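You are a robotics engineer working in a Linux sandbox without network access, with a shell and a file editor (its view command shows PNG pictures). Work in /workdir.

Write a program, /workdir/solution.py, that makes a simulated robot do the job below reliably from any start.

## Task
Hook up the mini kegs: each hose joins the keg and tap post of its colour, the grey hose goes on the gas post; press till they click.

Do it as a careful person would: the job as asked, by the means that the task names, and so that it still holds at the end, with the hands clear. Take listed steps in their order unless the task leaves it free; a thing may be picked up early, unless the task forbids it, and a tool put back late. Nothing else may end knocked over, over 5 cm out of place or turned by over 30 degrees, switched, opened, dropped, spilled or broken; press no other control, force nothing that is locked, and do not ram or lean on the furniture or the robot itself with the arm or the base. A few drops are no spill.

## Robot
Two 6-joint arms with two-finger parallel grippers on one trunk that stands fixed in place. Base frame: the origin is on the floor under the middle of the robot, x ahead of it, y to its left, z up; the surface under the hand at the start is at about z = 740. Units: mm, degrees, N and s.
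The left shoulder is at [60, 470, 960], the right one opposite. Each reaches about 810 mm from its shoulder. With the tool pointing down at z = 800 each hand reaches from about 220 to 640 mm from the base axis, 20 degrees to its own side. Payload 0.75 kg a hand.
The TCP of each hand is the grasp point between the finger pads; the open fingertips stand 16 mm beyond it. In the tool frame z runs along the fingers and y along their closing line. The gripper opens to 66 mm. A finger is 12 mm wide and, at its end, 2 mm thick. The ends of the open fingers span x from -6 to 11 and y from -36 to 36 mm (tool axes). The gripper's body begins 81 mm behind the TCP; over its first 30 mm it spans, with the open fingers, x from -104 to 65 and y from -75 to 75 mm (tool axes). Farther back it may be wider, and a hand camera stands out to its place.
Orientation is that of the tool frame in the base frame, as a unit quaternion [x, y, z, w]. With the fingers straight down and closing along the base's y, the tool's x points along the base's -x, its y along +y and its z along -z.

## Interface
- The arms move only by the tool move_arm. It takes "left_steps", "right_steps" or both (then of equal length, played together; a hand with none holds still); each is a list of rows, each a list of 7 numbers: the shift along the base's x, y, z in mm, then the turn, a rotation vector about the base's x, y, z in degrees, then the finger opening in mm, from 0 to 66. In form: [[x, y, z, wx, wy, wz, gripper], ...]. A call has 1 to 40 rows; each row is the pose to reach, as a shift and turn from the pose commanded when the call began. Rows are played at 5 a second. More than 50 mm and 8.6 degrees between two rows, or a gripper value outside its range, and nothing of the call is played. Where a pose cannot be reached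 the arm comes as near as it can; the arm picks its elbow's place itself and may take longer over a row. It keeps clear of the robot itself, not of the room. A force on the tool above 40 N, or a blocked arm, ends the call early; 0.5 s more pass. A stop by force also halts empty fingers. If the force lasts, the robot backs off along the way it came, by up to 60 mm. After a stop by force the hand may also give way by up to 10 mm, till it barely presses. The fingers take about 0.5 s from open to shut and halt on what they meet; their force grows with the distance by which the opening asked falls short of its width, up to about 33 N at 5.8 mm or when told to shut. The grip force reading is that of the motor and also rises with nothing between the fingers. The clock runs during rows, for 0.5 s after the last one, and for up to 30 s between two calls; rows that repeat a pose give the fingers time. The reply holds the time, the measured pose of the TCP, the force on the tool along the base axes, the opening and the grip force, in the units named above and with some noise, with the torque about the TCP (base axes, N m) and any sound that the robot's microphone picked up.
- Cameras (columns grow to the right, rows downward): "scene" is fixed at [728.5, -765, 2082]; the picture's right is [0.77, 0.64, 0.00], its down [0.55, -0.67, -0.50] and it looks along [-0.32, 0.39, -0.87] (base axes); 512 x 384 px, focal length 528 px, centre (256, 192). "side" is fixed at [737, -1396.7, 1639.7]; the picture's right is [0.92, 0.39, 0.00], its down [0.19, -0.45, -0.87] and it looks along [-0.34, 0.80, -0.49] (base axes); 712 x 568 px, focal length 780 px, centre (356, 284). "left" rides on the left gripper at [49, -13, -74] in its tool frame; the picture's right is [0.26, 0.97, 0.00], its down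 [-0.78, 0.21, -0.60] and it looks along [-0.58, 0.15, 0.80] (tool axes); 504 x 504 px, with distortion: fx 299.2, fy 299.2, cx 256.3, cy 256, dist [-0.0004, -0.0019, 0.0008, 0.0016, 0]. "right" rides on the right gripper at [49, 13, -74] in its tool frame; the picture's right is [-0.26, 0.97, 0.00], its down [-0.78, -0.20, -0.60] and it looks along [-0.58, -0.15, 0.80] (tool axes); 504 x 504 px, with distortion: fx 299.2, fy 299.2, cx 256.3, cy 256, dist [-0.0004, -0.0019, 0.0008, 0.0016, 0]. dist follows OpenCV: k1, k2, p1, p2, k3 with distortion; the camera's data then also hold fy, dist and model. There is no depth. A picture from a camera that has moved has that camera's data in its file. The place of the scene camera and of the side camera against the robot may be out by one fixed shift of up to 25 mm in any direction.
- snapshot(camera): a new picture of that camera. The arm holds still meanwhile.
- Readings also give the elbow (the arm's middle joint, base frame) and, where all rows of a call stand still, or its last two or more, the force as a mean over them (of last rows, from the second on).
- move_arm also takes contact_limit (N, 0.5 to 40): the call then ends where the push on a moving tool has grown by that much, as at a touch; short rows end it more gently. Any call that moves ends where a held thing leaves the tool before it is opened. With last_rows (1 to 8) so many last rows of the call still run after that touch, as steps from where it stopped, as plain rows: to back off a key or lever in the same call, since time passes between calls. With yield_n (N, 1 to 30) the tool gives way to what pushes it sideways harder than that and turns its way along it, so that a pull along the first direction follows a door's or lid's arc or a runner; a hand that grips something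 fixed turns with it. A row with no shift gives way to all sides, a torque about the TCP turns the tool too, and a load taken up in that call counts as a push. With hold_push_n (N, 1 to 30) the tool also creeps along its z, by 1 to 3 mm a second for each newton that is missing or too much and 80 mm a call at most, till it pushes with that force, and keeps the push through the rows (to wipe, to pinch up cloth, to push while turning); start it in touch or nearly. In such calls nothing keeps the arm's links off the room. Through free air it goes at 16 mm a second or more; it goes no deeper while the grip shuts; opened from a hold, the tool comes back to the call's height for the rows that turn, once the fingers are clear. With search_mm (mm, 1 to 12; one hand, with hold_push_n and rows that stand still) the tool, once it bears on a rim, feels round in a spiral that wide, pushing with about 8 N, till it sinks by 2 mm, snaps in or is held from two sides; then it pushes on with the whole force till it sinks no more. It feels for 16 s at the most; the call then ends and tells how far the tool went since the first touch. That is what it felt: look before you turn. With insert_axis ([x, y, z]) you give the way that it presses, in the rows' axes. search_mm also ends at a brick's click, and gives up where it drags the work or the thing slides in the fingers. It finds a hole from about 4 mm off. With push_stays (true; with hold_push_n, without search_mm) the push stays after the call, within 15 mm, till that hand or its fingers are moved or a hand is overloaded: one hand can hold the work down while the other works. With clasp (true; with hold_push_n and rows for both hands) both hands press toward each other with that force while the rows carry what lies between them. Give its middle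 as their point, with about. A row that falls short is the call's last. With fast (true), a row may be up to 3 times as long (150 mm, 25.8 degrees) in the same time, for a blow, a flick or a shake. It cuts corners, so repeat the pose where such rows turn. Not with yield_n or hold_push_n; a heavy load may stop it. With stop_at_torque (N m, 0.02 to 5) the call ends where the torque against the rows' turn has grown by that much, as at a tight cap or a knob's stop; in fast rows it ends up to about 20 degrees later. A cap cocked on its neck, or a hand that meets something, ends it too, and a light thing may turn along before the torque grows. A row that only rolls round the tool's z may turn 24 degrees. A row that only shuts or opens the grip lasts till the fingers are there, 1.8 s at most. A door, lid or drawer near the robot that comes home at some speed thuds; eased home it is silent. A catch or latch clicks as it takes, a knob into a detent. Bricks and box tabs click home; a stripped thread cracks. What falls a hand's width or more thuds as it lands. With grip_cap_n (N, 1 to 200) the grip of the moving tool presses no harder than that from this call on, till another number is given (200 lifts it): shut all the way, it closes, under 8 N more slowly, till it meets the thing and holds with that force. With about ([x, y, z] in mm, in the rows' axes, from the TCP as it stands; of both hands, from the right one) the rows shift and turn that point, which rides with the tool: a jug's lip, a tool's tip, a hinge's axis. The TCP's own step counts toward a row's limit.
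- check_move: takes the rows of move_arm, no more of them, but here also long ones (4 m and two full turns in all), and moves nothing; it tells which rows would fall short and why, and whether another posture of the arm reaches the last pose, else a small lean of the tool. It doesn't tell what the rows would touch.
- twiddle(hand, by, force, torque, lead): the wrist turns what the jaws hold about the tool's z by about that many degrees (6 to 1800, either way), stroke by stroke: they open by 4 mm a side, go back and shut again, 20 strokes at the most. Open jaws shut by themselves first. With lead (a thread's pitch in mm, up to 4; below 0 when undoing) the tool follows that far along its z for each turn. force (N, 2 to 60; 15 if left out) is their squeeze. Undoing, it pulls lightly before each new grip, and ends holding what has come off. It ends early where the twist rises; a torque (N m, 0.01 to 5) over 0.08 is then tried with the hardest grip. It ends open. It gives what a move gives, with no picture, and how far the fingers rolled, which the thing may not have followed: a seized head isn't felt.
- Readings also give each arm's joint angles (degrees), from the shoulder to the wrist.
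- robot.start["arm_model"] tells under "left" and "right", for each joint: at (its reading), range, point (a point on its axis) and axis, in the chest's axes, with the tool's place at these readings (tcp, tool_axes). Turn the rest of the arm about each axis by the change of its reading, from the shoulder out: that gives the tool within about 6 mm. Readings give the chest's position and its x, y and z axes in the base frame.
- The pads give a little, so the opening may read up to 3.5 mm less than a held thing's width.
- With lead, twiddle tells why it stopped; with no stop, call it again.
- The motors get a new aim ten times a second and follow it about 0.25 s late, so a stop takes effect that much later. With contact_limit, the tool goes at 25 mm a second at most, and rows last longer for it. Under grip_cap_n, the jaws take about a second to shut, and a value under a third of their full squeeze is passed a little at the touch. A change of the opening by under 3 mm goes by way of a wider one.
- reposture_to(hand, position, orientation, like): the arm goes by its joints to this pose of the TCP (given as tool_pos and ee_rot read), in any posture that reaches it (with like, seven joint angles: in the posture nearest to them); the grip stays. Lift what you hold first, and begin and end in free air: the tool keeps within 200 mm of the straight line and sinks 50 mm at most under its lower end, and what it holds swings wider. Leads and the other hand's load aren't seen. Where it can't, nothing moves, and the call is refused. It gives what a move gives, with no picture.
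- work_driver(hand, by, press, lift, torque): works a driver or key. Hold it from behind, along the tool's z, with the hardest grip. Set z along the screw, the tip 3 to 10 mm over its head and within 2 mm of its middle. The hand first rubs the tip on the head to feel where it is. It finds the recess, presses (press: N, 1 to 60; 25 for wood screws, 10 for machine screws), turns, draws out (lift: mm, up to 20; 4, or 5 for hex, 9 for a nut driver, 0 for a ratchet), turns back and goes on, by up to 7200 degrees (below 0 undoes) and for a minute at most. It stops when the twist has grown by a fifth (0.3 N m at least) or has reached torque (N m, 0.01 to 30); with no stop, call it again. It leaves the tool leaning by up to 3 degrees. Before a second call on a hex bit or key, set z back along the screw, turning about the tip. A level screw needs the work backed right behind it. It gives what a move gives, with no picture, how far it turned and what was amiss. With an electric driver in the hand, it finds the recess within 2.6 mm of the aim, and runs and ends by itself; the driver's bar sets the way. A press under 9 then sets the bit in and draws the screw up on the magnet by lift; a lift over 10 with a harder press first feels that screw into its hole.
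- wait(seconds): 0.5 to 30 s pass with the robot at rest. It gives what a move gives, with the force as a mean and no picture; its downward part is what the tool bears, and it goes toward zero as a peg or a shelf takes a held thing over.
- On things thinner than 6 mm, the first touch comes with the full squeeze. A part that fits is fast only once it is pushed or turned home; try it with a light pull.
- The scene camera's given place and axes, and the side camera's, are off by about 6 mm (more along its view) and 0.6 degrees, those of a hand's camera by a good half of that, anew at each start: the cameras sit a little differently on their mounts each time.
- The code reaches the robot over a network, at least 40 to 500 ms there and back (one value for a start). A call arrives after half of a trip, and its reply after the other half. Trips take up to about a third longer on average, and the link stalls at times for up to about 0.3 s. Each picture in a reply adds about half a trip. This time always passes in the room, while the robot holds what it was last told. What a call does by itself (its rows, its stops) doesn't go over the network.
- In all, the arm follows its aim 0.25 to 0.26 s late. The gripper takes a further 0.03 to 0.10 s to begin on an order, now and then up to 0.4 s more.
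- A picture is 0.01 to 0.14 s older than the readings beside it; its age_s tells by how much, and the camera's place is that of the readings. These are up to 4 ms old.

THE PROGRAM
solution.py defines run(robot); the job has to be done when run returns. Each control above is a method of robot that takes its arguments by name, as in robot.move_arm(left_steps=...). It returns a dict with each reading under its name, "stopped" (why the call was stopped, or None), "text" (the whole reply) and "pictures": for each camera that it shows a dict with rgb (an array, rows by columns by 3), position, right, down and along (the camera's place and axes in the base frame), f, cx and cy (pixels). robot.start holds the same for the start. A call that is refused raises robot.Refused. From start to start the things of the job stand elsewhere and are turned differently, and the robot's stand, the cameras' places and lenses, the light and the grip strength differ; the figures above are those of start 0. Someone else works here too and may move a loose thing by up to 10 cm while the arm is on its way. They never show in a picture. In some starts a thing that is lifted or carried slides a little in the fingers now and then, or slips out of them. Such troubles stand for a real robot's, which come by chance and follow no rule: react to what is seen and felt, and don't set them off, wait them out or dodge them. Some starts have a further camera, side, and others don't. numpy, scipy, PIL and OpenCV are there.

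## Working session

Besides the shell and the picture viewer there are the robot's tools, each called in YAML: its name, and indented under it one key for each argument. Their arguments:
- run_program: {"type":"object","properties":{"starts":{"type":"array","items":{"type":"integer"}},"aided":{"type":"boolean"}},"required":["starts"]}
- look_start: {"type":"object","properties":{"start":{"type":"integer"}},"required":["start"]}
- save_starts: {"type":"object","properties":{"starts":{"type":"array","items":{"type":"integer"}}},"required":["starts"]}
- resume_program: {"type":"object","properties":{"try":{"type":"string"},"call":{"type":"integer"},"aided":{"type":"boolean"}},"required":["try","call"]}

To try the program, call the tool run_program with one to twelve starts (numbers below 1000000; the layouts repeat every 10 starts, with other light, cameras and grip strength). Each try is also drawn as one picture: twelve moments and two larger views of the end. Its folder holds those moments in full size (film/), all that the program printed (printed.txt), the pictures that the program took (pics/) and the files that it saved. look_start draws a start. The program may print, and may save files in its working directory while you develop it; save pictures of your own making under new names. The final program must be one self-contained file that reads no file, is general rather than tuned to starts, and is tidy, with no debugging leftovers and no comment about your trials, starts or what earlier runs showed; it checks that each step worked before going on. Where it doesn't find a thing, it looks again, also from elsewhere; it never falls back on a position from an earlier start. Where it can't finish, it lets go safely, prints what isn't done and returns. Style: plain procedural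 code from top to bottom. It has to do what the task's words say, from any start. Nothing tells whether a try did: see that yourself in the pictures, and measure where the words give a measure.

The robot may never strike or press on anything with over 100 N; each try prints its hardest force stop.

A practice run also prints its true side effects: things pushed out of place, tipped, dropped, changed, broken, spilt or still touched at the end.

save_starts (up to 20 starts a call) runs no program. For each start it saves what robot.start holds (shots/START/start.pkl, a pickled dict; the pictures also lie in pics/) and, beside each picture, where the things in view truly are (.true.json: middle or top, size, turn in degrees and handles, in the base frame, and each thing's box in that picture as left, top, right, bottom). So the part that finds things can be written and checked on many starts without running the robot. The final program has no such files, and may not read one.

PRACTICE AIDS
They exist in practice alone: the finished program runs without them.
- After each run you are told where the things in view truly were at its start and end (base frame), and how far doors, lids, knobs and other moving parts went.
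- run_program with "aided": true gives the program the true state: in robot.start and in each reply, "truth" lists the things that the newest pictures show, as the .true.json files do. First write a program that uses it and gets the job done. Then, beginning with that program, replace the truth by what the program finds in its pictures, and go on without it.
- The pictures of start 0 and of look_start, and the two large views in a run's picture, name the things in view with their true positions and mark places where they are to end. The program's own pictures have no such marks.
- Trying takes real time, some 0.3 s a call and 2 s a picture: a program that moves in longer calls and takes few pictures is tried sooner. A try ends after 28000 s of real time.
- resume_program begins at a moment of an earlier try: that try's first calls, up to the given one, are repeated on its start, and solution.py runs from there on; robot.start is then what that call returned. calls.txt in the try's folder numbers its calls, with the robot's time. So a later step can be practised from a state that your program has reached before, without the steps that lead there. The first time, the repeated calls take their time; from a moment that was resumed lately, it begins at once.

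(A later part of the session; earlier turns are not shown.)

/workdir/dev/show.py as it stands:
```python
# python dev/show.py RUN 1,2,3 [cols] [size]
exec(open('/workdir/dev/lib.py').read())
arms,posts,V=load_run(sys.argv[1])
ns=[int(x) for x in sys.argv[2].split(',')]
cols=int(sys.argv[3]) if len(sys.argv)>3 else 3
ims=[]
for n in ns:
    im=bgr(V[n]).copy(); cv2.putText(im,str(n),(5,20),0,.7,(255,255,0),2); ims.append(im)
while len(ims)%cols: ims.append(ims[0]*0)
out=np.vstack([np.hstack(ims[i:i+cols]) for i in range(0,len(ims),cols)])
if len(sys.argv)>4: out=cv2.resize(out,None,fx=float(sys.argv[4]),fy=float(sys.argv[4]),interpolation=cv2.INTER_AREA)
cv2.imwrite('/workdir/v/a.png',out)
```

```bash
cd /workdir; head -c 1500 runs/021_start126/calls.txt; echo; grep -B3 -A1 "take FAILED" runs/021_start12[4578]/dbg.txt | cut -c1-170 | sed 's/runs.021_start//' | head -70; for s in 121 122 127; do echo == $s; grep -E "JOB|PRESS|FAILED|!" runs/021_start$s/dbg.txt | cut -c1-150; done
```

```text
1 3.4 s move_arm
2 3.4 s snapshot
3 3.5 s snapshot
4 7.0 s move_arm
5 7.0 s snapshot
6 7.1 s snapshot
7 10.4 s move_arm
8 10.4 s snapshot
9 10.5 s snapshot
10 15.4 s move_arm
11 15.5 s snapshot
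12 15.6 s snapshot
13 19.4 s move_arm
14 19.5 s snapshot
15 19.6 s snapshot
16 23.1 s move_arm
17 23.1 s snapshot
18 23.2 s snapshot
19 26.5 s move_arm
20 26.6 s snapshot
21 26.7 s snapshot
22 31.5 s move_arm
23 31.6 s snapshot
24 31.7 s snapshot
25 34.9 s move_arm
26 35.0 s snapshot
27 35.1 s snapshot
28 37.7 s move_arm
29 37.8 s snapshot
30 37.9 s snapshot
31 70.9 s move_arm
32 73.2 s move_arm
33 73.2 s snapshot
34 76.3 s move_arm
35 76.3 s snapshot
36 81.0 s move_arm
37 81.1 s snapshot
38 88.6 s move_arm
39 88.7 s snapshot
40 90.2 s move_arm
41 91.1 s move_arm
42 92.7 s move_arm
43 93.4 s move_arm
44 94.8 s move_arm
45 96.2 s move_arm
46 96.2 s snapshot
47 101.7 s move_arm
48 101.8 s snapshot
49 103.0 s move_arm
50 103.8 s move_arm
51 104.6 s move_arm
52 105.3 s move_arm
53 107.3 s move_arm
54 108.3 s move_arm
55 109.3 s move_arm
56 110.3 s move_arm
57 111.2 s move_arm
58 112.6 s move_arm
59 113.9 s move_arm
60 115.0 s move_arm
61 116.4 s move_arm
62 117.8 s move_arm
63 123.4 s move_arm
64 127.3 s move_arm
65 127.3 s snapshot
66 129.8 s move_arm
67 129.8 s snapshot
68 137.9 s move_arm
69 138.0 s snapshot
70 148.1 s move_arm
71 148.1 s snapshot
72 149.6 s move_arm
73 150.9 s move_arm
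74 151.9 s move_arm
75 153.2 s move_arm
76 154.6 s move_arm
77 154.7 s snapshot
78 158.7 s move_arm
7
124/dbg.txt- 239 JOB 0.1s (('tap', 'blue'), 'right', (23, 0, 180, 0), '', '0.0', 'blu[ 427 -480  761] t0 b120 m0.60')
124/dbg.txt- 245   refit #40 [-0.3  0.1  0.6] q0.64
124/dbg.txt- 250   grip 23.1
124/dbg.txt: 255   take FAILED
124/dbg.txt- 265  stock 1.6s [41, 42, 43] red[ 365 -400  766] t110 b67 m0.23; blu[ 419 -483  761] t2 b121 m0.60; gre[ 407 -559  762] t1 b-152 m0.39 | old 2
--
124/dbg.txt- 517   refit #71 [ 0.1 -0.3 -0.2] q0.98
124/dbg.txt- 523   grip 28.7
124/dbg.txt- 526     ! ['right'] row 4 (right hand): the held thing left the tool None [382.5  64.1 808.7] 0.2
124/dbg.txt: 529   take FAILED
124/dbg.txt- 551  stock 0.7s [72, 73, 74] red[371  76 754] t95 b164 m0.61 | old 1
--
125/dbg.txt- 200 JOB 0.4s (('tap', 'blue'), 'right', (24, 15, 345, 0), '', '0.4', 'blu[ 448 -179  760] t1 b85 m0.49')
125/dbg.txt- 211   refit #35 [0.6 1.5 0.5] q0.82
125/dbg.txt- 216   grip 23.3
125/dbg.txt: 220   take FAILED
125/dbg.txt- 235  stock 2.2s [36, 37, 38] red[ 408 -285  762] t1 b-134 m0.53; blu[ 431 -177  762] t1 b74 m0.46 | old 4
--
125/dbg.txt- 282 JOB 1.2s (('tap', 'red'), 'right', (23, 0, 195, 0), '', '0.5', 'red[ 409 -284  762] t2 b-136 m0.49')
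125/dbg.txt- 291   refit #45 [ 0.3 -0.   0.3] q0.88
125/dbg.txt- 296   grip 23.3
125/dbg.txt: 300   take FAILED
125/dbg.txt- 316  stock 2.3s [46, 47, 48] red[368 247 761] t1 b-13 m0.59; yel[309 181 761] t0 b-64 m0.60 | old 3
--
125/dbg.txt- 648 JOB 0.2s (('tap', 'grey'), 'right', (23, 0, 195, 0), '', '0.2', 'gre[ 387 -444  762] t4 b61 m0.33')
125/dbg.txt- 659   refit #96 [ 2.2 -1.4  0.4] q0.62
125/dbg.txt- 665   grip 23.3
125/dbg.txt: 670   take FAILED
125/dbg.txt- 717  stock 2.6s [114, 115, 116] gre[ 374 -443  762] t3 b40 m0.29 | old 0
--
125/dbg.txt- 810 SEARCHED
125/dbg.txt- 810 JOB 0.1s (('tap', 'grey'), 'right', (23, 0, 195, 0), '', '0.2', 'gre[ 455 -455  764] t7 b76 m0.33')
125/dbg.txt- 821   refit #140 [ 2.1 -1.6  0.1] q0.47
125/dbg.txt: 821   take FAILED
125/dbg.txt- 869  stock 2.5s [158, 159, 160] gre[ 455 -456  763] t8 b76 m0.33 | old 0
--
127/dbg.txt- 215 JOB 0.6s (('tap', 'blue'), 'right', (25, 30, 330, 0), '', '0.7', 'blu[424 -82 762] t1 b-9 m0.51')
127/dbg.txt- 221   refit #35 [0.7 0.1 0.8] q0.88
127/dbg.txt- 229   grip 23.3
127/dbg.txt: 235   take FAILED
127/dbg.txt- 247  stock 1.5s [36, 37, 38] blu[ 434 -102  762] t0 b14 m0.51 | old 5
--
127/dbg.txt- 315 JOB 0.6s (('keg', 'red'), 'left', (25, 45, 180, 0), '', '1.4', 'red[368 245 762] t0 b-109 m0.58')
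127/dbg.txt- 322   refit #45 [1.4 0.2 0.9] q0.96
127/dbg.txt- 331   grip 23.0
127/dbg.txt: 336   take FAILED
127/dbg.txt- 349  stock 1.9s [46, 47, 48] red[372 259 762] t1 b-105 m0.59; yel[326 278 763] t1 b-100 m0.60 | old 3
--
127/dbg.txt- 524 JOB 0.6s (('keg', 'red'), 'left', (25, 45, 195, 0), '', '1.5', 'red[370 258 761] t0 b-93 m0.56')
127/dbg.txt- 530   refit #67 [0.9 1.9 1.1] q0.85
127/dbg.txt- 538   grip 23.3
127/dbg.txt: 543   take FAILED
127/dbg.txt- 555  stock 1.0s [68, 69, 70] red[363 272 762] t1 b-76 m0.56 | old 1
--
128/dbg.txt-1576 JOB 1.6s (('tap', 'red'), 'right', (24, 15, 195, 0), '', '0.2', 'red[ 374 -310  761] t1 b-105 m0.50')
128/dbg.txt-1589   refit #155 [-0.6  0.8  0.6] q0.70
128/dbg.txt-1599   grip 27.7
128/dbg.txt:1602   take FAILED
128/dbg.txt-1614  stock 2.8s [156, 157, 158] red[ 378 -309  761] t0 b-104 m0.51; yel[ 313 -290  762] t1 b52 m0.56; gre[ 466 -386  763] t4 b-10 m0.35 | old 3
--
128/dbg.txt-1670 JOB 0.8s (('keg', 'blue'), 'left', (24, 15, 15, 12), '', '1.5', 'blu[434 151 762] t1 b-75 m0.36')
128/dbg.txt-1680   refit #165 [ 0.2  0.1 -0.2] q0.85
128/dbg.txt-1691   grip 27.8
128/dbg.txt:1694   take FAILED
128/dbg.txt-1712  stock 2.1s [166, 167, 168] yel[ 314 -288  761] t1 b58 m0.58; gre[ 467 -386  763] t1 b-47 m0.29 | old 3
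== 121
  81 JOB 0.7s (('keg', 'blue'), 'left', (24, 15, 180, 0), '', '0.2', 'blu[343 340 762] t0 b59 m0.48')
 119   PRESS True [0.2 0.2 3.8]17 [-0.3  0.3 -2.1]15 n7
 135 JOB 0.2s (('tap', 'blue'), 'right', (23, 0, 195, 0), '', '0.1', 'blu[ 437 -177  761] t0 b121 m0.54')
 162   PRESS True [1.4 0.  4.5]15 [ 0.8 -0.3 -1.6]15 n7
 176 JOB 0.8s (('tap', 'red'), 'right', (24, 15, 180, 0), '', '0.3', 'red[ 355 -149  761] t0 b94 m0.60')
 205   PRESS True [1.7 0.3 0.4]18 [ 0.5 -0.1 -4.4]18 n8
 236 JOB 1.0s (('tap', 'yellow'), 'right', (23, 0, 180, 0), '', '0.4', 'yel[ 302 -329  762] t1 b141 m0.62')
 264   PRESS True [ 0.8 -0.7  3.7]17 [ 0.6 -0.7 -2.3]16 n7
 282 JOB 1.1s (('keg', 'yellow'), 'left', (24, 15, 180, 12), '', '0.8', 'yel[299 233 763] t0 b-140 m0.63')
 314   PRESS True [-1.2  1.3  1.8]19 [-1.6  1.8 -4.5]18 n9
 329 JOB 1.1s (('keg', 'red'), 'left', (25, 30, 165, -12), '', '2.4', 'red[421 330 762] t1 b149 m0.59')
 363   PRESS False [ 0.5 -0.8 12.2]3 [ 0.3 -1.2 10.1]11 [-1.6  1.   3.4]19 n8
 364     ! ['left'] None pop [ 531.3    7.9 1009.3] 23.2
 380   PRESS True [-0.5  1.6  3.1]14 [-1.3  2.4 -0.9]17 n8
 395 JOB 0.3s (('tap', 'grey'), 'right', (24, 15, 180, 0), '', '0.4', 'gre[ 323 -432  761] t1 b-32 m0.39')
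 439   PRESS False [-1.3 -0.1 12. ]4 [ 1.2 -0.5  3.3]13 [ 0.5 -0.5  0.4]20 [ 0.6 -0.5 -0.1]27 [ 1.  -0.4 -0.4]33 [ 0.7 -0.4 -0.6]30 n14
 458   PRESS False [-0.3 -1.1 12.9]3 [ 1.8 -0.8  3.1]13 [ 2.1 -0.8  2.7]24 [ 1.8 -1.   2.3]31 [ 2.1 -0.8  1.8]32 [ 1.8 -1.   1.7]25 n13
 477   PRESS False [-0.6 -0.3 11.5]3 [ 1.3 -0.8  3.3]14 [ 1.5 -0.7  1.5]22 [ 1.6 -0.8  1.1]30 [ 1.6 -1.   0.7]30 [ 1.2 -1.   0.1]27 n13
 498   PRESS False [-1.4 -1.3 12.7]2 [ 1.7 -0.9  3.5]14 [ 1.6 -1.1  2.3]21 [ 1.6 -1.2  1.9]28 [ 1.6 -0.9  1.2]34 [ 1.3 -0.8  1. ]32 n14
 520 JOB 0.1s (('tap', 'grey'), 'right', (23, 0, 180, 0), '', '0.0', 'gre[ 396 -302  762] t0 b-118 m0.40')
 551   PRESS True [ 2.1 -0.2  3.7]16 [ 1.4 -0.4 -2.7]17 n7
== 122
  95 JOB 1.9s (('tap', 'grey'), 'right', (23, 0, 165, 0), 'STAND', '3.7', 'gre[ 401 -280  762] t1 b-7 m0.36')
 151 JOB 0.4s (('tap', 'blue'), 'right', (24, 15, 180, 0), '', '0.0', 'blu[ 467 -249  762] t1 b158 m0.50')
 184   PRESS True [ 0.  -0.4  4.1]13 [-0.9 -0.6 -2. ]15 n7
 205 JOB 0.6s (('keg', 'blue'), 'left', (24, 15, 180, 12), '', '1.2', 'blu[421 284 762] t0 b-179 m0.48')
 244   PRESS True [1.5 0.2 3.3]16 [ 0.4  0.2 -3.2]16 n7
 258 JOB 0.2s (('keg', 'red'), 'left', (25, 30, 180, 0), '', '0.6', 'red[316 511 761] t0 b-86 m0.60')
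 309   PRESS False [ 1.5  0.8 14.3]3 [1.3 0.1 4.7]10 [-0.2  1.  -0.5]22 [-0.9  1.1 -1.4]28 [-0.7  1.2 -2.8]31 [-0.5  1.1 -3.4]30 n13
 311     ! ['left'] None pop [ 532.4   58.7 1000.4] 23.0
 334   PRESS False [-0.1  0.4 15.3]2 [-1.7  1.   7. ]6 [-2.7  1.5  4.7]13 [-2.4  1.4  4.3]29 [-2.7  1.5  3.9]23 [-2.6  1.4  3.6]26 n13
 354     ! ['left'] row 1 (left hand):  40 N  None [527.6  63.6 954. ] 23.0
 357   PRESS False [ 0.3 -1.7 16.6]0 [-0.1  1.1 10.6]5 [-0.7  1.6  5.6]18 [-1.1  1.8  4.1]22 [-1.5  1.7  3.5]33 n12
 373   PRESS True [ 1.8 -0.7  6.3]18 [ 0.5 -0.1 -0. ]16 n7
 392 JOB 0.7s (('tap', 'red'), 'right', (25, 45, 180, 0), '', '1.1', 'red[354 179 762] t0 b-132 m0.52')
 446   PRESS False [ 1.6  1.1 14.7]2 [ 6.2 -2.1  7.8]14 [ 5.8 -2.5  5.2]24 [ 5.6 -2.8  4.7]24 [ 5.5 -2.4  4.2]28 n12
 469   PRESS True [-0.  -0.8  2.5]18 [-0.6 -1.  -1.6]20 n8
 482   travel FAILED [ 267.5 -306.9  971.7] [ 271.5 -300.1 1008. ]
 488 JOB 0.7s (('tap', 'yellow'), 'right', (23, 0, 0, 0), '', '0.3', 'yel[ 307 -279  761] t0 b-1 m0.61')
 529   PRESS True [-1.2  0.6 -1.5]19 [-1.3  0.8 -5.2]20 n8
 551 JOB 0.5s (('keg', 'yellow'), 'left', (24, 15, 180, 12), '', '0.8', 'yel[300 283 762] t1 b-135 m0.59')
 587   PRESS True [-0.5  0.4  0.3]18 [-0.6  0.  -3.3]20 n9
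 604 JOB 0.1s (('tap', 'grey'), 'right', (23, 0, 165, 0), '', '0.1', 'gre[ 368 -351  764] t9 b-50 m0.39')
 643   PRESS False [ 2.9  0.2 17.8]6 [ 6.3 -1.9 10.1]27 [ 6.7 -2.1  9.7]29 [ 6.5 -2.2  9.8]25 n10
 664   PRESS True [ 2.7 -0.8  8.7]26 [-0.  -0.2  0.3]20 n10
== 127
 100 JOB 2.8s (('tap', 'grey'), 'right', (23, 0, 180, 0), 'STAND', '4.0', 'gre[ 339 -399  761] t1 b160 m0.31')
 148 JOB 0.6s (('keg', 'blue'), 'left', (24, 15, 180, 0), '', '0.5', 'blu[420 462 761] t0 b-18 m0.54')
 194   PRESS True [0.5 0.5 3.7]19 [ 0.5  0.6 -1. ]19 n7
 215 JOB 0.6s (('tap', 'blue'), 'right', (25, 30, 330, 0), '', '0.7', 'blu[424 -82 762] t1 b-9 m0.51')
 235   take FAILED
 247 JOB 0.6s (('tap', 'blue'), 'right', (25, 30, 345, 0), '', '0.9', 'blu[ 434 -102  762] t0 b14 m0.51')
 292   PRESS True [0.8 0.8 3.2]16 [ 0.5  0.6 -1.5]14 n7
 315 JOB 0.6s (('keg', 'red'), 'left', (25, 45, 180, 0), '', '1.4', 'red[368 245 762] t0 b-109 m0.58')
 336   take FAILED
 349 JOB 1.2s (('keg', 'yellow'), 'left', (25, 30, 165, 0), '', '1.1', 'yel[326 278 763] t1 b-100 m0.60')
 388   PRESS True [0.3 0.6 3.3]16 [ 0.   0.4 -1.9]19 n8
 410 JOB 0.5s (('tap', 'yellow'), 'right', (25, 30, 195, 0), '', '0.8', 'yel[ 449 -300  761] t1 b131 m0.61')
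 449   PRESS True [ 3.6 -1.9  2.9]23 [ 1.6 -1.2 -5.7]19 n8
 465 JOB 0.3s (('tap', 'red'), 'right', (23, 0, 180, 0), '', '0.3', 'red[ 360 -317  761] t1 b-178 m0.57')
 504   PRESS True [ 0.8 -0.3  0.8]21 [-0.2  0.3 -3.5]20 n8
 524 JOB 0.6s (('keg', 'red'), 'left', (25, 45, 195, 0), '', '1.5', 'red[370 258 761] t0 b-93 m0.56')
 543   take FAILED
 555 JOB 1.3s (('keg', 'red'), 'left', (25, 45, 180, 0), '', '2.4', 'red[363 272 762] t1 b-76 m0.56')
 601   PRESS True [-0.4  0.6  4.7]19 [-0.4  0.9 -0.3]22 n8
 621 JOB 0.1s (('tap', 'grey'), 'right', (23, 0, 180, 0), '', '0.2', 'gre[ 377 -505  761] t1 b178 m0.32')
 654   PRESS True [1.6 0.5 6.4]28 [0.5 0.6 0.1]29 n8
```

```bash
cd /workdir; ls -t dev | head -50 | tr '\n' ' '; echo; cat dev/xh.py; cat dev/x2.py; cat xbuild.sh; cut -c1-200 runs/020_start110/dbg.txt | tail -30
```

```text
trace.py t15.py t23.py lib.py x2.py x3.py xh.py t22.py t21.py t20.py t19.py t18.py show.py brief.sh ed.py t17.py ok_v1.py t16.py t14.py t13.py t12.py t11.py t10.py t9.py t8.py x1.py t6.py x_common.py t5.py t7.py t4.py t3.py t2.py t1.py x_survey.py fit2.py ba2.py e2.py prof.py e3.py base.py jf.py geo.py fit.py ba.py mont.py e1.py 

# ---- experiment helpers
def _strip(p): return {k: v for k, v in p.items() if k != 'views'}
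def save_state(name, work, **extra):
    w = dict(work, robot=None, plugs=[_strip(p) for p in work['plugs']], seated={k: _strip(p) for k, p in work['seated'].items()})
    _pickle.dump((w, extra), open(f'/workdir/cache/{name}.pkl', 'wb'))
def load_state(name, robot):
    w, extra = _pickle.load(open(f'/workdir/cache/{name}.pkl', 'rb')); w['robot'] = robot; _S['work'] = w
    for a in w['arms'].values(): take_readings(a, robot.start)
    return w, extra
def plug_of(work, colour, sign): return max([p for p in work['plugs'] if p['colour'] == colour], key=lambda p: sign * p['place'][1])
def _run(robot): experiment(robot)
def experiment(robot):
    work = get_ready(robot)
    def more(r, t, robot, arms, paths, **k):
        if _S.get('press'):
            a, p = _S['press']
            _log('   ', 'cmd-read', a['command'][0] - a['read'][0], turn_vector(a['command'][1] @ a['read'][1].T), 'dq', inverse(a, a['command']) - a['joints'], 'at', tool_pose(a)[0] - p[0], turn_vector(tool_pose(a)[1] @ p[1].T), 'F', a['force'], 'T', 10 * np.array(r[a['hand'] + '_torque']), r.get('heard'))
    _wrap('play', more)
    job = plan_plug(work, plug_of(work, 'yellow', 1), ('keg', 'yellow'), 60, True)
    do_job(work, job)
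    _log(job['arm']['joints'])
    inspect(work, plug_of(work, 'red', -1))
    job = plan_plug(work, plug_of(work, 'red', -1), ('tap', 'red'), 60, True)
    make_room(work, job['arm'])
    held = take(work, job); arm = job['arm']
    held = fit_in_hand(look(robot, arm), held) or held
    shift(work, arm, 50 * UP)
    look(robot, arm)
    post = work['posts']['keg', 'yellow']
    way = unit((tool_pose(arm)[0] - post) * [1, 1, 0] + [100, 0, 0])
    shift(work, arm, 100 * way)
    for k in range(14):
        r = shift(work, arm, 15 * way, 5.0)
        _log(k, tool_pose(arm)[0], arm['command'][0] - arm['read'][0], arm['force'], arm['opening'], '%.0f' % np.linalg.norm(tool_pose(arm)[0] - post))
        if k % 2: look(robot, arm)
        if r['stopped'] or arm['force'] @ way < -20 or not holds(arm): break
    look(robot, arm)
#!/bin/bash
cd /workdir; cat src/p*.py dev/trace.py dev/xh.py dev/$1.py > solution.py; python -m py_compile solution.py
  92   post [ 0.  -0.2  0.6] q0.97
  97     cmd-read [ 1.7 -0.7  3.4] [-0.4  0.  -0.2] dq [-0.2  0.2 -0.8  0.4  0.3 -0.4] at [-0.8  0.4 12.7] [ 0.3 -0.5  0.2] F [0.1 0.6 1.9] T [0.7 1.1 0.3] None
  98     cmd-read [ 0.7 -0.8 -1.5] [-0.2  0.5 -0.1] dq [-0.2  0.3 -0.3  0.6  0.  -0.3] at [0.2 0.4 5. ] [ 0.  -0.9  0. ] F [ 4.5 -4.3  9.9] T [3.3 2.  0.3] None
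  99     cmd-read [ -1.7   1.2 -12.9] [ 1.   1.7 -0.2] dq [-0.2  1.4 -0.2  0.6  0.7 -0.4] at [0.3 0.3 4.1] [-0.1 -0.9  0.1] F [-3.7  3.4 11.3] T [-0.7 -2.9 -0.1] None
 100     cmd-read [ -2.9   2.3 -20.1] [1.8 2.5 0.1] dq [-0.1  2.1 -0.2  0.5  1.2 -0.1] at [-0.7  1.   0.5] [ 0.2 -0.6 -0.1] F [ 3.6 -3.1 17.9] T [ 1.8  1.2 -0.1] None
 102     cmd-read [ -4.9   4.  -24.7] [2.3 3.2 0.2] dq [-0.1  2.3  0.1  0.6  1.4 -0.1] at [-0.7  0.9 -3.9] [ 0.5 -0.3 -0.2] F [ 5.3 -4.8 18.9] T [ 1.6  1.7 -0.2] snap
 103     cmd-read [ 1.4 -1.1  7.3] [-0.5 -0.3  0. ] dq [-0.1 -0.2 -1.1  0.2  0.6 -0.1] at [-0.6  0.7 -3.9] [ 0.4 -0.2 -0.1] F [-2.5  1.   0.3] T [-0.7  0.6  0.1] None
 105     cmd-read [ 4.6 -3.4 25.9] [-2.1 -2.2 -0. ] dq [-0.1 -1.5 -1.8  0.1  0.1 -0.1] at [-0.8  0.7 -3.9] [ 0.4 -0.2 -0.1] F [  0.8  -1.1 -10.6] T [ 1.8  2.4 -0.1] None
 106     cmd-read [ 1.5 -1.2  7.3] [-0.5 -0.3  0. ] dq [-0.1 -0.2 -1.1  0.2  0.5 -0.1] at [-0.7  0.8 -3.9] [ 0.4 -0.2 -0.1] F [ 3.3 -2.4  1.3] T [0.8 2.3 0. ] None
 106   PRESS True [-0.7  1.   0.5]18 [-0.7  0.9 -3.9]19 n8
 109 [42.8 35.2 49.1 -3.4 83.5 16.4]
 119  stock 1.1s [23, 24] red[ 280 -253  755] t91 b65 m0.67; yel[ 269 -308  753] t95 b-119 m0.58; blu[ 370 -379  763] t7 b68 m0.39; gre[ 338 -366  766] t14 b-38 m0.39 | old 2
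 126   refit #25 [-0.6 -0.4 -0.3] q0.98
 132   grip 29.4
 133   hand #26 open29.4 pad[1.2 0.  5. ] lean-91 roll1.0 q0.93
 139 0 [ 264.  -367.8  875.5] [ 3.   0.3 -0.4] [ 4.   5.1 -3.2] 28.9 508
 140 1 [ 260.4 -381.9  876.1] [ 2.5  0.1 -1. ] [ 5.9  4.5 -2.6] 28.9 522
 142 2 [ 255.8 -396.2  876.6] [ 3.   0.2 -1.6] [ 5.5  4.3 -2.9] 28.9 537
 144 3 [ 252.5 -410.3  877.1] [ 2.2 -0.  -2.1] [ 5.4  4.1 -1.9] 28.9 551
 145 4 [ 248.6 -424.3  876.7] [ 2.  -0.2 -1.8] [ 5.5  3.4 -2.3] 28.9 565
 147 5 [ 244.8 -438.2  876.4] [ 1.7 -0.5 -1.6] [ 5.2  3.5 -1.8] 28.9 579
 149 6 [ 240.4 -452.   877. ] [ 1.9 -0.8 -2.3] [ 5.2  3.9 -2.5] 28.9 594
 150 7 [ 236.3 -466.1  876.8] [ 1.9 -0.8 -2.1] [ 4.9  2.5 -1.8] 28.9 608
 152 8 [ 232.6 -480.5  877.3] [ 1.5 -0.6 -2.7] [ 5.7  1.9 -0.9] 28.9 623
 153 9 [ 228.2 -493.7  877.5] [ 1.8 -1.4 -3. ] [ 4.8  1.4 -0.9] 28.9 637
 155 10 [ 223.8 -507.9  876.6] [ 2.2 -1.2 -2.2] [ 5.2  1.3 -1.8] 28.9 651
 157 11 [ 220.1 -522.3  876.9] [ 1.9 -0.8 -2.6] [ 5.7  0.3 -0.8] 28.9 666
 159 12 [ 216.3 -536.1  876.9] [ 1.6 -1.  -2.7] [ 5.1  0.4 -2.2] 28.9 680
 160 13 [ 212.9 -549.4  876.7] [ 1.  -1.6 -2.6] [ 4.5  0.9 -0.4] 28.9 694
 160 END real 228s pics 36 seated 1
```

```bash
cd /workdir; cut -c1-160 runs/021_start128/dbg.txt | grep -v -E "refit|  post |grip 2[23]|hand #.*open2[23].*q0.[6-9]|travel FAILED|stock" | head -70
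```

```text
  41 ready 36s {'kr': [542, -37, 918], 'kb': [542, 222, 918], 'ky': [542, 92, 918], 'tr': [543, -167, 823], 'tb': [543, -237, 823], 'ty': [542, -307, 823], 'tg'
  85 JOB 0.5s (('tap', 'blue'), 'right', (23, 0, 345, 0), '', '0.2', 'blu[ 455 -253  762] t1 b-0 m0.55')
 126   PRESS False [ 0.9  0.4 12.2]4 [ 1.5 -0.2  4.6]18 [ 1.7 -0.4  1.3]25 [ 1.9 -0.8  0.6]33 [ 2.  -1.   0.4]33 [ 1.9 -1.1  1. ]35 n13
 145   PRESS False [ 0.2  0.5 12.3]3 [1.6 0.5 2.8]13 [1.8 0.1 2.4]25 [ 1.9 -0.3  2.1]32 [ 1.8 -0.4  2.1]32 n12
 158     ! ['right'] row 1 (right hand):  40 N  None [ 542.8 -236.2  855.7] 23.3
 160   PRESS False [ 0.2  1.6 15.2]2 [1.7 0.2 3.2]14 [1.7 0.1 2.3]24 [1.9 0.3 2.5]5 n9
 172     ! ['right'] row 1 (right hand):  40 N  None [ 542.3 -235.9  856.1] 23.3
 174   PRESS False [ 0.6  0.3 14.2]3 [1.4 0.1 3.7]14 [1.6 0.1 2.7]24 n8
 186   put down blu[ 410 -238  762] t0 b-158 m0.00
 201 JOB 0.3s (('tap', 'blue'), 'right', (23, 0, 180, 0), '', '0.0', 'blu[ 407 -236  761] t1 b177 m0.50')
 238   PRESS False [ 0.7  0.7 14.3]4 [ 1.4 -0.5  5.5]16 [ 1.6 -0.7  2.3]28 [ 1.8 -0.7  2.1]30 [ 1.5 -1.   1.9]34 n12
 257   PRESS False [ 2.   2.5 17.7]2 [ 1.5 -0.1  3.8]14 [ 1.7 -0.6  2.9]25 [ 1.8 -0.5  2.5]29 [ 1.6 -0.8  2.4]33 n12
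 277   PRESS False [ 2.3 -0.2 13.9]3 [1.3 0.1 4.8]18 [ 1.3 -0.   3.5]28 [ 1.4 -0.4  3.5]30 [ 1.3 -0.6  3.4]36 n12
 296   PRESS False [ 1.4  1.2 13.7]6 [ 1.  -0.2  4.8]20 [ 1.  -0.5  4.9]32 [ 1.1 -0.6  4.7]31 [ 0.9 -0.5  4.8]28 n11
 310   put down blu[ 352 -159  762] t0 b-150 m0.00
 323 JOB 0.3s (('tap', 'blue'), 'right', (23, 0, 180, 0), '', '0.0', 'blu[ 351 -158  760] t1 b156 m0.53')
 339   hand #44 open23.2 pad[ 0.5 -0.  21.5] lean-1 roll-0.1 q0.59
 358   PRESS False [ 1.1  0.  14.9]4 [ 3.8 -1.2  7.6]19 [ 4.2 -1.8  6.6]31 [ 4.1 -1.6  6. ]32 [ 3.4 -1.5  5.7]25 n11
 380   PRESS False [-0.1  0.5 13.7]5 [ 0.3 -0.2  5.3]20 [ 0.4 -0.6  4.1]32 [ 0.6 -0.6  3.8]34 [ 0.4 -0.6  3.9]29 n11
 395     ! ['right'] row 2 (right hand):  43 N  None [ 545.7 -237.1  857.2] 23.1
 398   PRESS False [-0.5  0.8 14.7]3 [0.2 0.  5.2]17 [ 0.1 -0.1  4.1]24 [ 0.1 -0.4  3.7]35 [ 0.3 -0.1  4.4]4 n11
 413     ! ['right'] row 2 (right hand):  43 N  None [ 545.6 -236.8  857.3] 23.1
 415   PRESS False [-0.7  0.4 13.8]1 [-0.   0.3  5.4]18 [-0.1 -0.2  4.9]26 [-0.  -0.4  4.5]35 [0.3 0.2 4.9]4 n11
 427   put down blu[ 411 -178  762] t0 b-154 m0.00
 440 JOB 0.5s (('tap', 'blue'), 'right', (23, 0, 180, 0), '', '0.0', 'blu[ 411 -178  761] t0 b-159 m0.54')
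 480   PRESS False [ 1.1  0.8 17.5]2 [ 1.8 -0.5  5.5]14 [ 1.3 -0.8  2.6]24 [ 1.  -1.2  0.2]32 [ 1.2 -1.2 -0.3]35 [ 0.9 -1.1 -0.3]31 n13
 497   PRESS False [-0.3  0.2 13.3]0 [-0.4  0.   5.8]19 [-0.2 -0.3  4.6]28 [-0.1 -0.3  4.5]30 [-0.2 -0.6  4.4]34 n12
 515   PRESS False [ 0.9  0.1 15.9]2 [-0.1 -0.3  5.7]18 [ 0.1 -0.4  4.6]31 [ 0.2 -0.4  4.4]32 [-0.  -0.4  4.7]26 n11
 535   PRESS False [ 0.7  1.2 15.4]2 [ 0.4 -0.4  5.5]20 [ 0.4 -0.8  5.6]32 [ 0.5 -0.7  5.3]33 [ 0.3 -0.6  5.3]27 n11
 547   put down blu[ 352 -116  762] t0 b-147 m0.00
 559 JOB 0.4s (('tap', 'blue'), 'right', (23, 0, 180, 0), '', '0.0', 'blu[ 352 -116  760] t0 b-148 m0.52')
 598   PRESS False [ 0.8 -0.6 15.6]3 [ 1.  -0.4  4.3]19 [ 0.7 -0.8  2. ]24 [ 0.7 -0.9  0.5]33 [ 0.8 -0.9  0.3]35 [ 0.5 -0.8  0.4]35 n13
 615   PRESS False [ 0.5 -0.1 15.3]2 [ 0.  -0.3  5.2]18 [ 0.2 -0.6  5.1]32 [ 0.4 -0.7  5.1]31 [ 0.2 -0.6  5.2]27 n11
 633   PRESS False [ 1.5  0.3 14.8]6 [ 0.8 -0.2 13.1]30 [ 0.4 -0.6  4.8]20 [ 0.1 -0.6  5. ]19 n9
 653   PRESS False [-0.6 -0.1 14.8]2 [ 0.1 -0.3  5.4]18 [ 0.3 -0.6  4.3]27 [ 0.3 -0.6  4.1]33 [ 0.4 -1.   4.9]34 n12
 665   put down blu[ 412 -177  763] t0 b-154 m0.00
 678 JOB 0.4s (('tap', 'blue'), 'right', (23, 0, 180, 0), '', '0.0', 'blu[ 412 -176  761] t0 b-156 m0.52')
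 716   PRESS False [-0.9  1.7 16. ]2 [ 1.1 -1.1  4. ]18 [ 0.9 -1.2  1.9]24 [ 1.2 -1.3  1.8]29 [ 1.  -1.5  1.9]26 n12
 727     ! ['right'] row 1 (right hand):  40 N  None [ 544.  -236.6  856.5] 22.8
 729   PRESS False [-0.1  0.9 15.9]2 [ 0.4 -0.6  3.9]20 [ 0.6 -1.   3.4]26 n8
 747   PRESS False [-0.1  0.4 15.6]1 [ 0.3 -0.4  4.4]20 [ 0.3 -1.   3.3]29 [ 0.4 -0.9  3.1]33 [ 0.4 -1.2  3.1]38 n12
 768   PRESS False [ 1.   1.5 14.4]3 [ 1.2  0.  12.8]26 [ 1.  -0.9  4.6]32 [ 1.1 -1.   4.4]33 [ 0.9 -0.9  4.4]29 n11
 782   put down blu[ 351 -120  761] t1 b-147 m0.00
 793 JOB 0.3s (('tap', 'blue'), 'right', (23, 0, 180, 0), '', '0.0', 'blu[ 352 -120  760] t0 b-150 m0.52')
 829   PRESS False [ 0.3  0.2 16. ]2 [ 0.6 -0.7  4.6]17 [ 0.4 -1.1  2.7]24 [ 0.4 -1.1  1.1]29 [ 0.3 -1.6  1.1]32 n12
 842     ! ['right'] row 1 (right hand):  41 N  None [ 546.  -236.5  856.4] 22.7
 844   PRESS False [-0.2  0.6 14.5]1 [-0.1 -0.1  6.1]18 [-0.1 -0.3  4.9]30 [-0.2 -0.   5.7]4 n9
 863   PRESS False [ 0.2  0.2 14.9]2 [-0.2 -0.1  6. ]21 [-0.2 -0.7  5.6]28 [ 0.2 -0.5  5. ]32 [-0.1 -0.8  5. ]37 n12
 878     ! ['right'] row 2 (right hand):  41 N  None [ 545.4 -236.7  856.6] 23.1
 880   PRESS False [ 0.4  0.1 16.7]2 [-0.1 -0.1  5.6]20 [ 0.1 -0.5  5.2]28 [ 0.2 -0.7  4.6]35 n10
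 890   settle off [-4.8  0.6 -0.7] (3, 1.5)
 893   put down blu[ 398 -158  763] t0 b-152 m0.00
 905 JOB 0.3s (('tap', 'blue'), 'right', (24, 15, 180, 0), '', '0.0', 'blu[ 399 -157  761] t1 b-174 m0.55')
 934     ! ['right'] row 1 (right hand):  40 N  None [ 545.  -237.   857.8] 23.0
 936   PRESS False [ 0.6 -0.  12.9]3 [ 1.5 -0.   4.5]18 [ 1.3 -0.1  3.3]24 [ 0.7 -0.1  0.7]3 n9
 956   PRESS False [ 1.8  0.8 14.6]4 [4.  0.2 9.7]20 [4.2 0.  8.2]29 [3.9 0.  7.5]34 [ 3.8 -0.5  6.9]32 n12
 977   PRESS False [ 1.7 -0.4 14. ]3 [1.3 0.5 6.7]17 [1.1 0.3 6.1]28 [1.2 0.2 5.1]30 [0.9 0.1 4.5]31 n12
 996   PRESS False [-0.4  0.7 14.4]3 [0.3 0.1 5.5]17 [0.5 0.3 4.9]26 [0.5 0.3 4.5]29 [ 0.4 -0.   4.1]33 n12
1008   put down blu[ 411 -198  763] t0 b175 m0.00
1019 JOB 0.3s (('tap', 'blue'), 'right', (24, 15, 180, 0), '', '0.0', 'blu[ 414 -198  761] t0 b160 m0.55')
1054   PRESS False [ 1.8  0.3 14.4]4 [3.7 0.1 6.6]17 [ 3.5 -0.3  5.6]24 [2.  0.1 1.4]31 [ 1.6 -0.3  1.1]28 n12
1073   PRESS False [-0.1  0.7 14.5]2 [1.2 0.2 4.1]15 [ 1.1 -0.   3.4]23 [ 1.4 -0.4  3.9]34 [ 1.6 -0.6  3.6]36 [ 1.3 -0.6  3.9]35 n13
1092   PRESS False [ 0.2  0.2 13. ]3 [0.7 0.  4.7]19 [ 0.8 -0.1  3.5]25 [0.9 0.  3.5]30 [ 0.8 -0.3  3.5]31 n12
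1113   PRESS False [ 1.7  0.6 14.2]3 [2.7 0.1 6.2]17 [2.6 0.  6. ]28 [2.  0.  4.8]32 [ 1.9 -0.4  4.4]33 n12
1126   put down blu[ 413 -157  762] t0 b177 m0.00
1137 JOB 0.4s (('tap', 'blue'), 'right', (24, 15, 180, 0), '', '0.0', 'blu[ 412 -158  760] t0 b174 m0.53')
1174   PRESS False [ 0.5  0.  12.2]3 [ 1.3 -0.3  4. ]15 [ 1.2 -0.8  2. ]23 [ 1.1 -1.   0.9]27 [ 1.  -1.2  0.8]30 n12
1190     ! ['right'] row 1 (right hand):  40 N  None [ 544.4 -236.7  858.4] 22.9
1192   PRESS False [ 0.4 -1.2 12. ]4 [ 1.2 -0.8  3.7]17 [ 1.2 -1.   3.3]25 [ 1.3 -1.1  2.7]28 [ 1.3 -0.7  3.7]-1 n11
1206     ! ['right'] row 1 (right hand):  40 N  None [ 544.1 -236.6  858.3] 22.8
```

```bash
cd /workdir; grep -E "hand #|refit|stock" runs/021_start128/dbg.txt | head -12 | cut -c1-150; python dev/show.py 021_start128 20,21,23,24,25,30 3
```

```text
  41  stock 2.6s [17, 18, 19] red[374 246 763] t5 b-85 m0.52; red[ 372 -312  761] t7 b-103 m0.42; yel[319 149 762] t1 b80 m0.62; yel[ 315 -286  762] t
  85  stock 3.5s [20, 21, 22] red[ 374 -311  761] t1 b-104 m0.42; blu[ 455 -253  762] t1 b-0 m0.55; gre[ 467 -384  767] t9 b-51 m0.27 | old 4
  94   refit #23 [-0.4  0.4  0.1] q0.97
 102   hand #24 open23.1 pad[-1.1 -0.2 22. ] lean-1 roll0.1 q0.89
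 109   hand #25 open23.1 pad[-1.  -0.2 21.8] lean-1 roll0.0 q0.81
 129   hand #26 open23.3 pad[-1.5 -0.7 20.5] lean-1 roll0.5 q0.74
 147   hand #27 open23.3 pad[-1.4 -0.8 19.9] lean-2 roll0.8 q0.81
 163   hand #28 open23.3 pad[-1.3 -0.8 19.8] lean-3 roll0.6 q0.87
 179   hand #29 open23.3 pad[-1.1 -0.6 19.6] lean-4 roll0.5 q0.88
 201  stock 2.4s [30, 31, 32] red[ 373 -311  761] t0 b-104 m0.54; yel[ 316 -284  763] t7 b46 m0.60; blu[ 407 -236  761] t1 b177 m0.50 | old 4
 210   refit #33 [0.2 0.8 0.5] q0.84
 217   hand #34 open23.0 pad[-0.5 -0.1 21.4] lean-0 roll-0.2 q0.78
```

View /workdir/v/a.png

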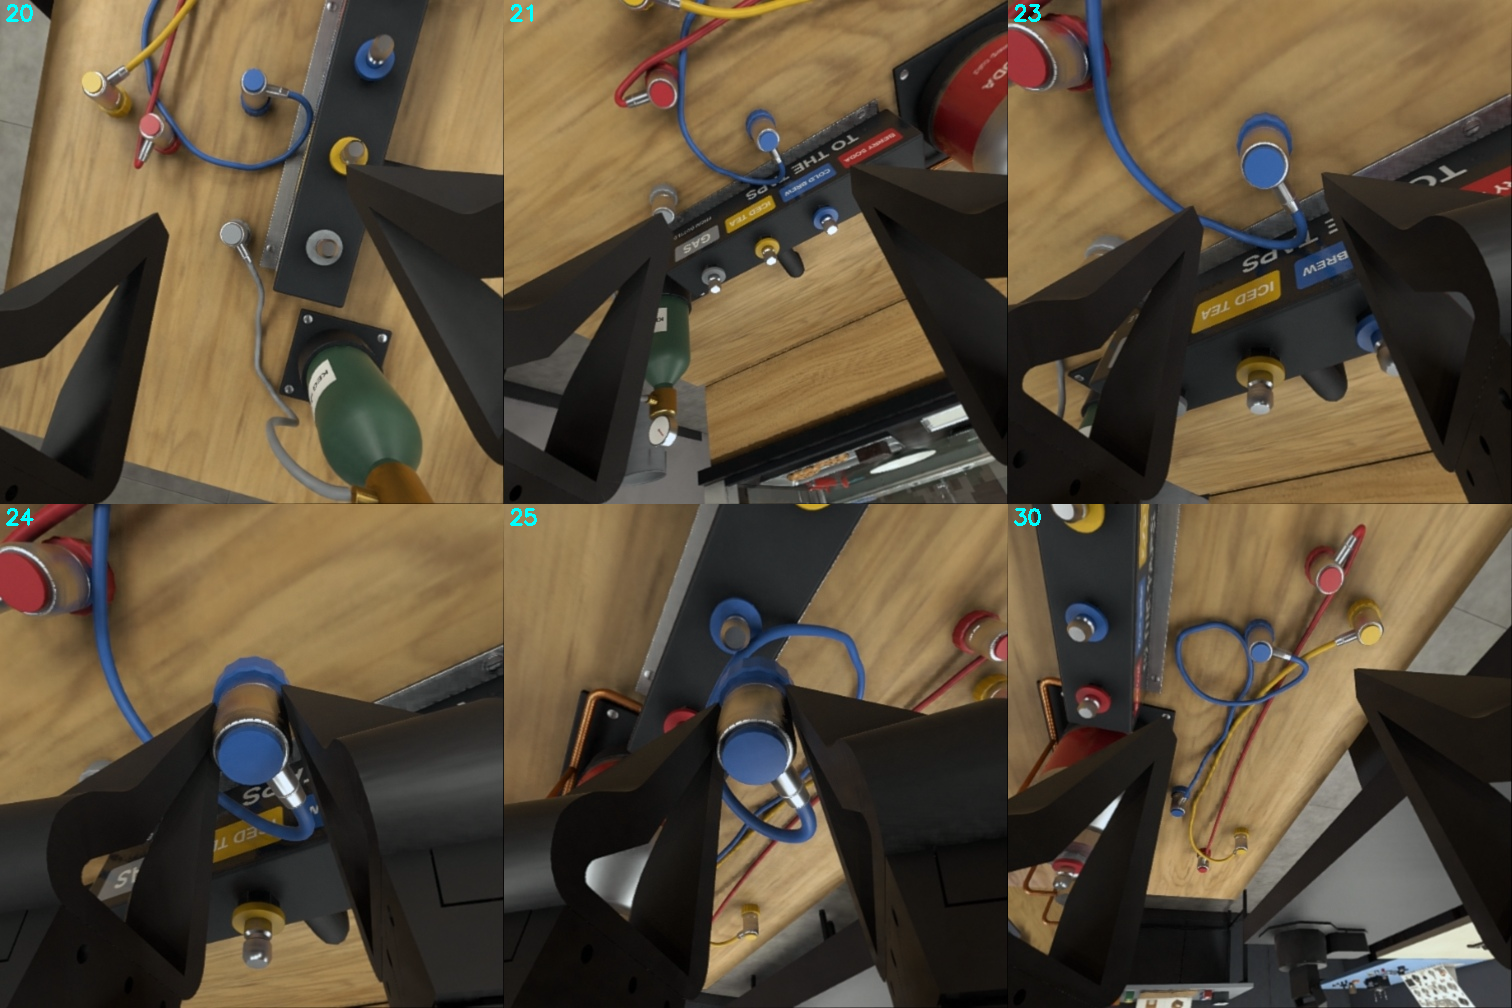

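```bash
cd /workdir; python dev/show.py 020_start110 23,25,26,27,28,30 3 0.8; cat dev/x3.py; cut -c1-200 runs/019_start100/dbg.txt | tail -22
```

```text
def experiment(robot):
    work, extra = load_state('thread', robot); arm = work['arms']['right']; held = extra['held']
    _log(tool_pose(arm), held)
    shift(work, arm, 50 * UP)
    look(robot, arm)
    post = work['posts']['keg', 'yellow']
    way = unit((tool_pose(arm)[0] - post) * [1, 1, 0] + [100, 0, 0])
    shift(work, arm, 80 * way)
    for k in range(14):
        r = shift(work, arm, 15 * way, 5.0)
        _log(k, tool_pose(arm)[0], arm['command'][0] - arm['read'][0], arm['force'], arm['opening'], '%.0f' % np.linalg.norm(tool_pose(arm)[0] - post))
        if k % 2: look(robot, arm)
        if r['stopped'] or arm['force'] @ way < -20: break
    look(robot, arm)
   0 (array([ 321.9, -269.4,  829.6]), array([[-0.6, -0.8, -0. ],
       [-0.8,  0.6,  0. ],
       [ 0. ,  0. , -1. ]])) {'colour': 'red', 'axis': array([-0.,  0., -1.]), 'barb': array([-1., -0.,  0.]), 'width': 23.0, 'place': array([ 2.6, -0.1, 31.6]), 'quality': np.float64(0.83928571428571
 148 0 [ 305.9 -356.1  884.2] [ 1.7 -0.1  0.9] [ 5.5  3.1 -1.3] 0.0 479
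 149 1 [ 302.  -370.7  885.3] [ 2.6  0.1 -0.3] [ 5.9  2.7 -1.4] 0.0 494
 151 2 [ 301.1 -385.2  885.1] [ 0.5  0.1 -0.1] [ 5.7  1.2 -2.4] 0.0 508
 152 3 [ 297.  -399.   885.6] [ 1.8 -0.5 -0.6] [ 5.   1.3 -1. ] 0.0 522
 154 4 [ 294. -414.  885.] [ 1.8  0.2 -0. ] [ 6.5  1.5 -0.5] 0.0 537
 155 5 [ 292.2 -428.   886.1] [ 0.8 -0.2 -1.2] [ 5.7  1.7 -2.8] 0.0 551
 157 6 [ 288.5 -441.1  886.3] [ 1.5 -1.4 -1.4] [ 6.5  1.1 -2.9] 0.0 564
 158 7 [ 285.8 -456.4  886. ] [ 1.3 -0.4 -1.1] [ 7.   0.4 -2.8] 0.0 580
 159 8 [ 283.8 -470.8  885.8] [ 0.6 -0.4 -0.9] [ 5.6 -0.4 -2.5] 0.0 594
 161 9 [ 280.2 -485.6  887.1] [ 1.3  0.2 -2.2] [ 7.4 -0.4 -2.5] 0.0 609
 162 10 [ 276.8 -500.4  887.6] [ 2.   0.7 -2.7] [ 6.6 -0.8 -1.7] 0.0 624
 164 11 [ 273.9 -513.2  887.2] [ 2.1 -0.9 -2.3] [ 4.9 -0.9 -1.5] 0.0 637
 165 12 [ 269.2 -527.7  887.4] [ 4.2 -0.5 -2.4] [-2.4  1.6 -1.8] 0.0 652
 166 13 [ 266.3 -541.8  886.4] [ 4.4 -0.8 -1.4] [-5.6  2.1  0.4] 0.0 666
 166 END real 175s pics 9 seated 1
```

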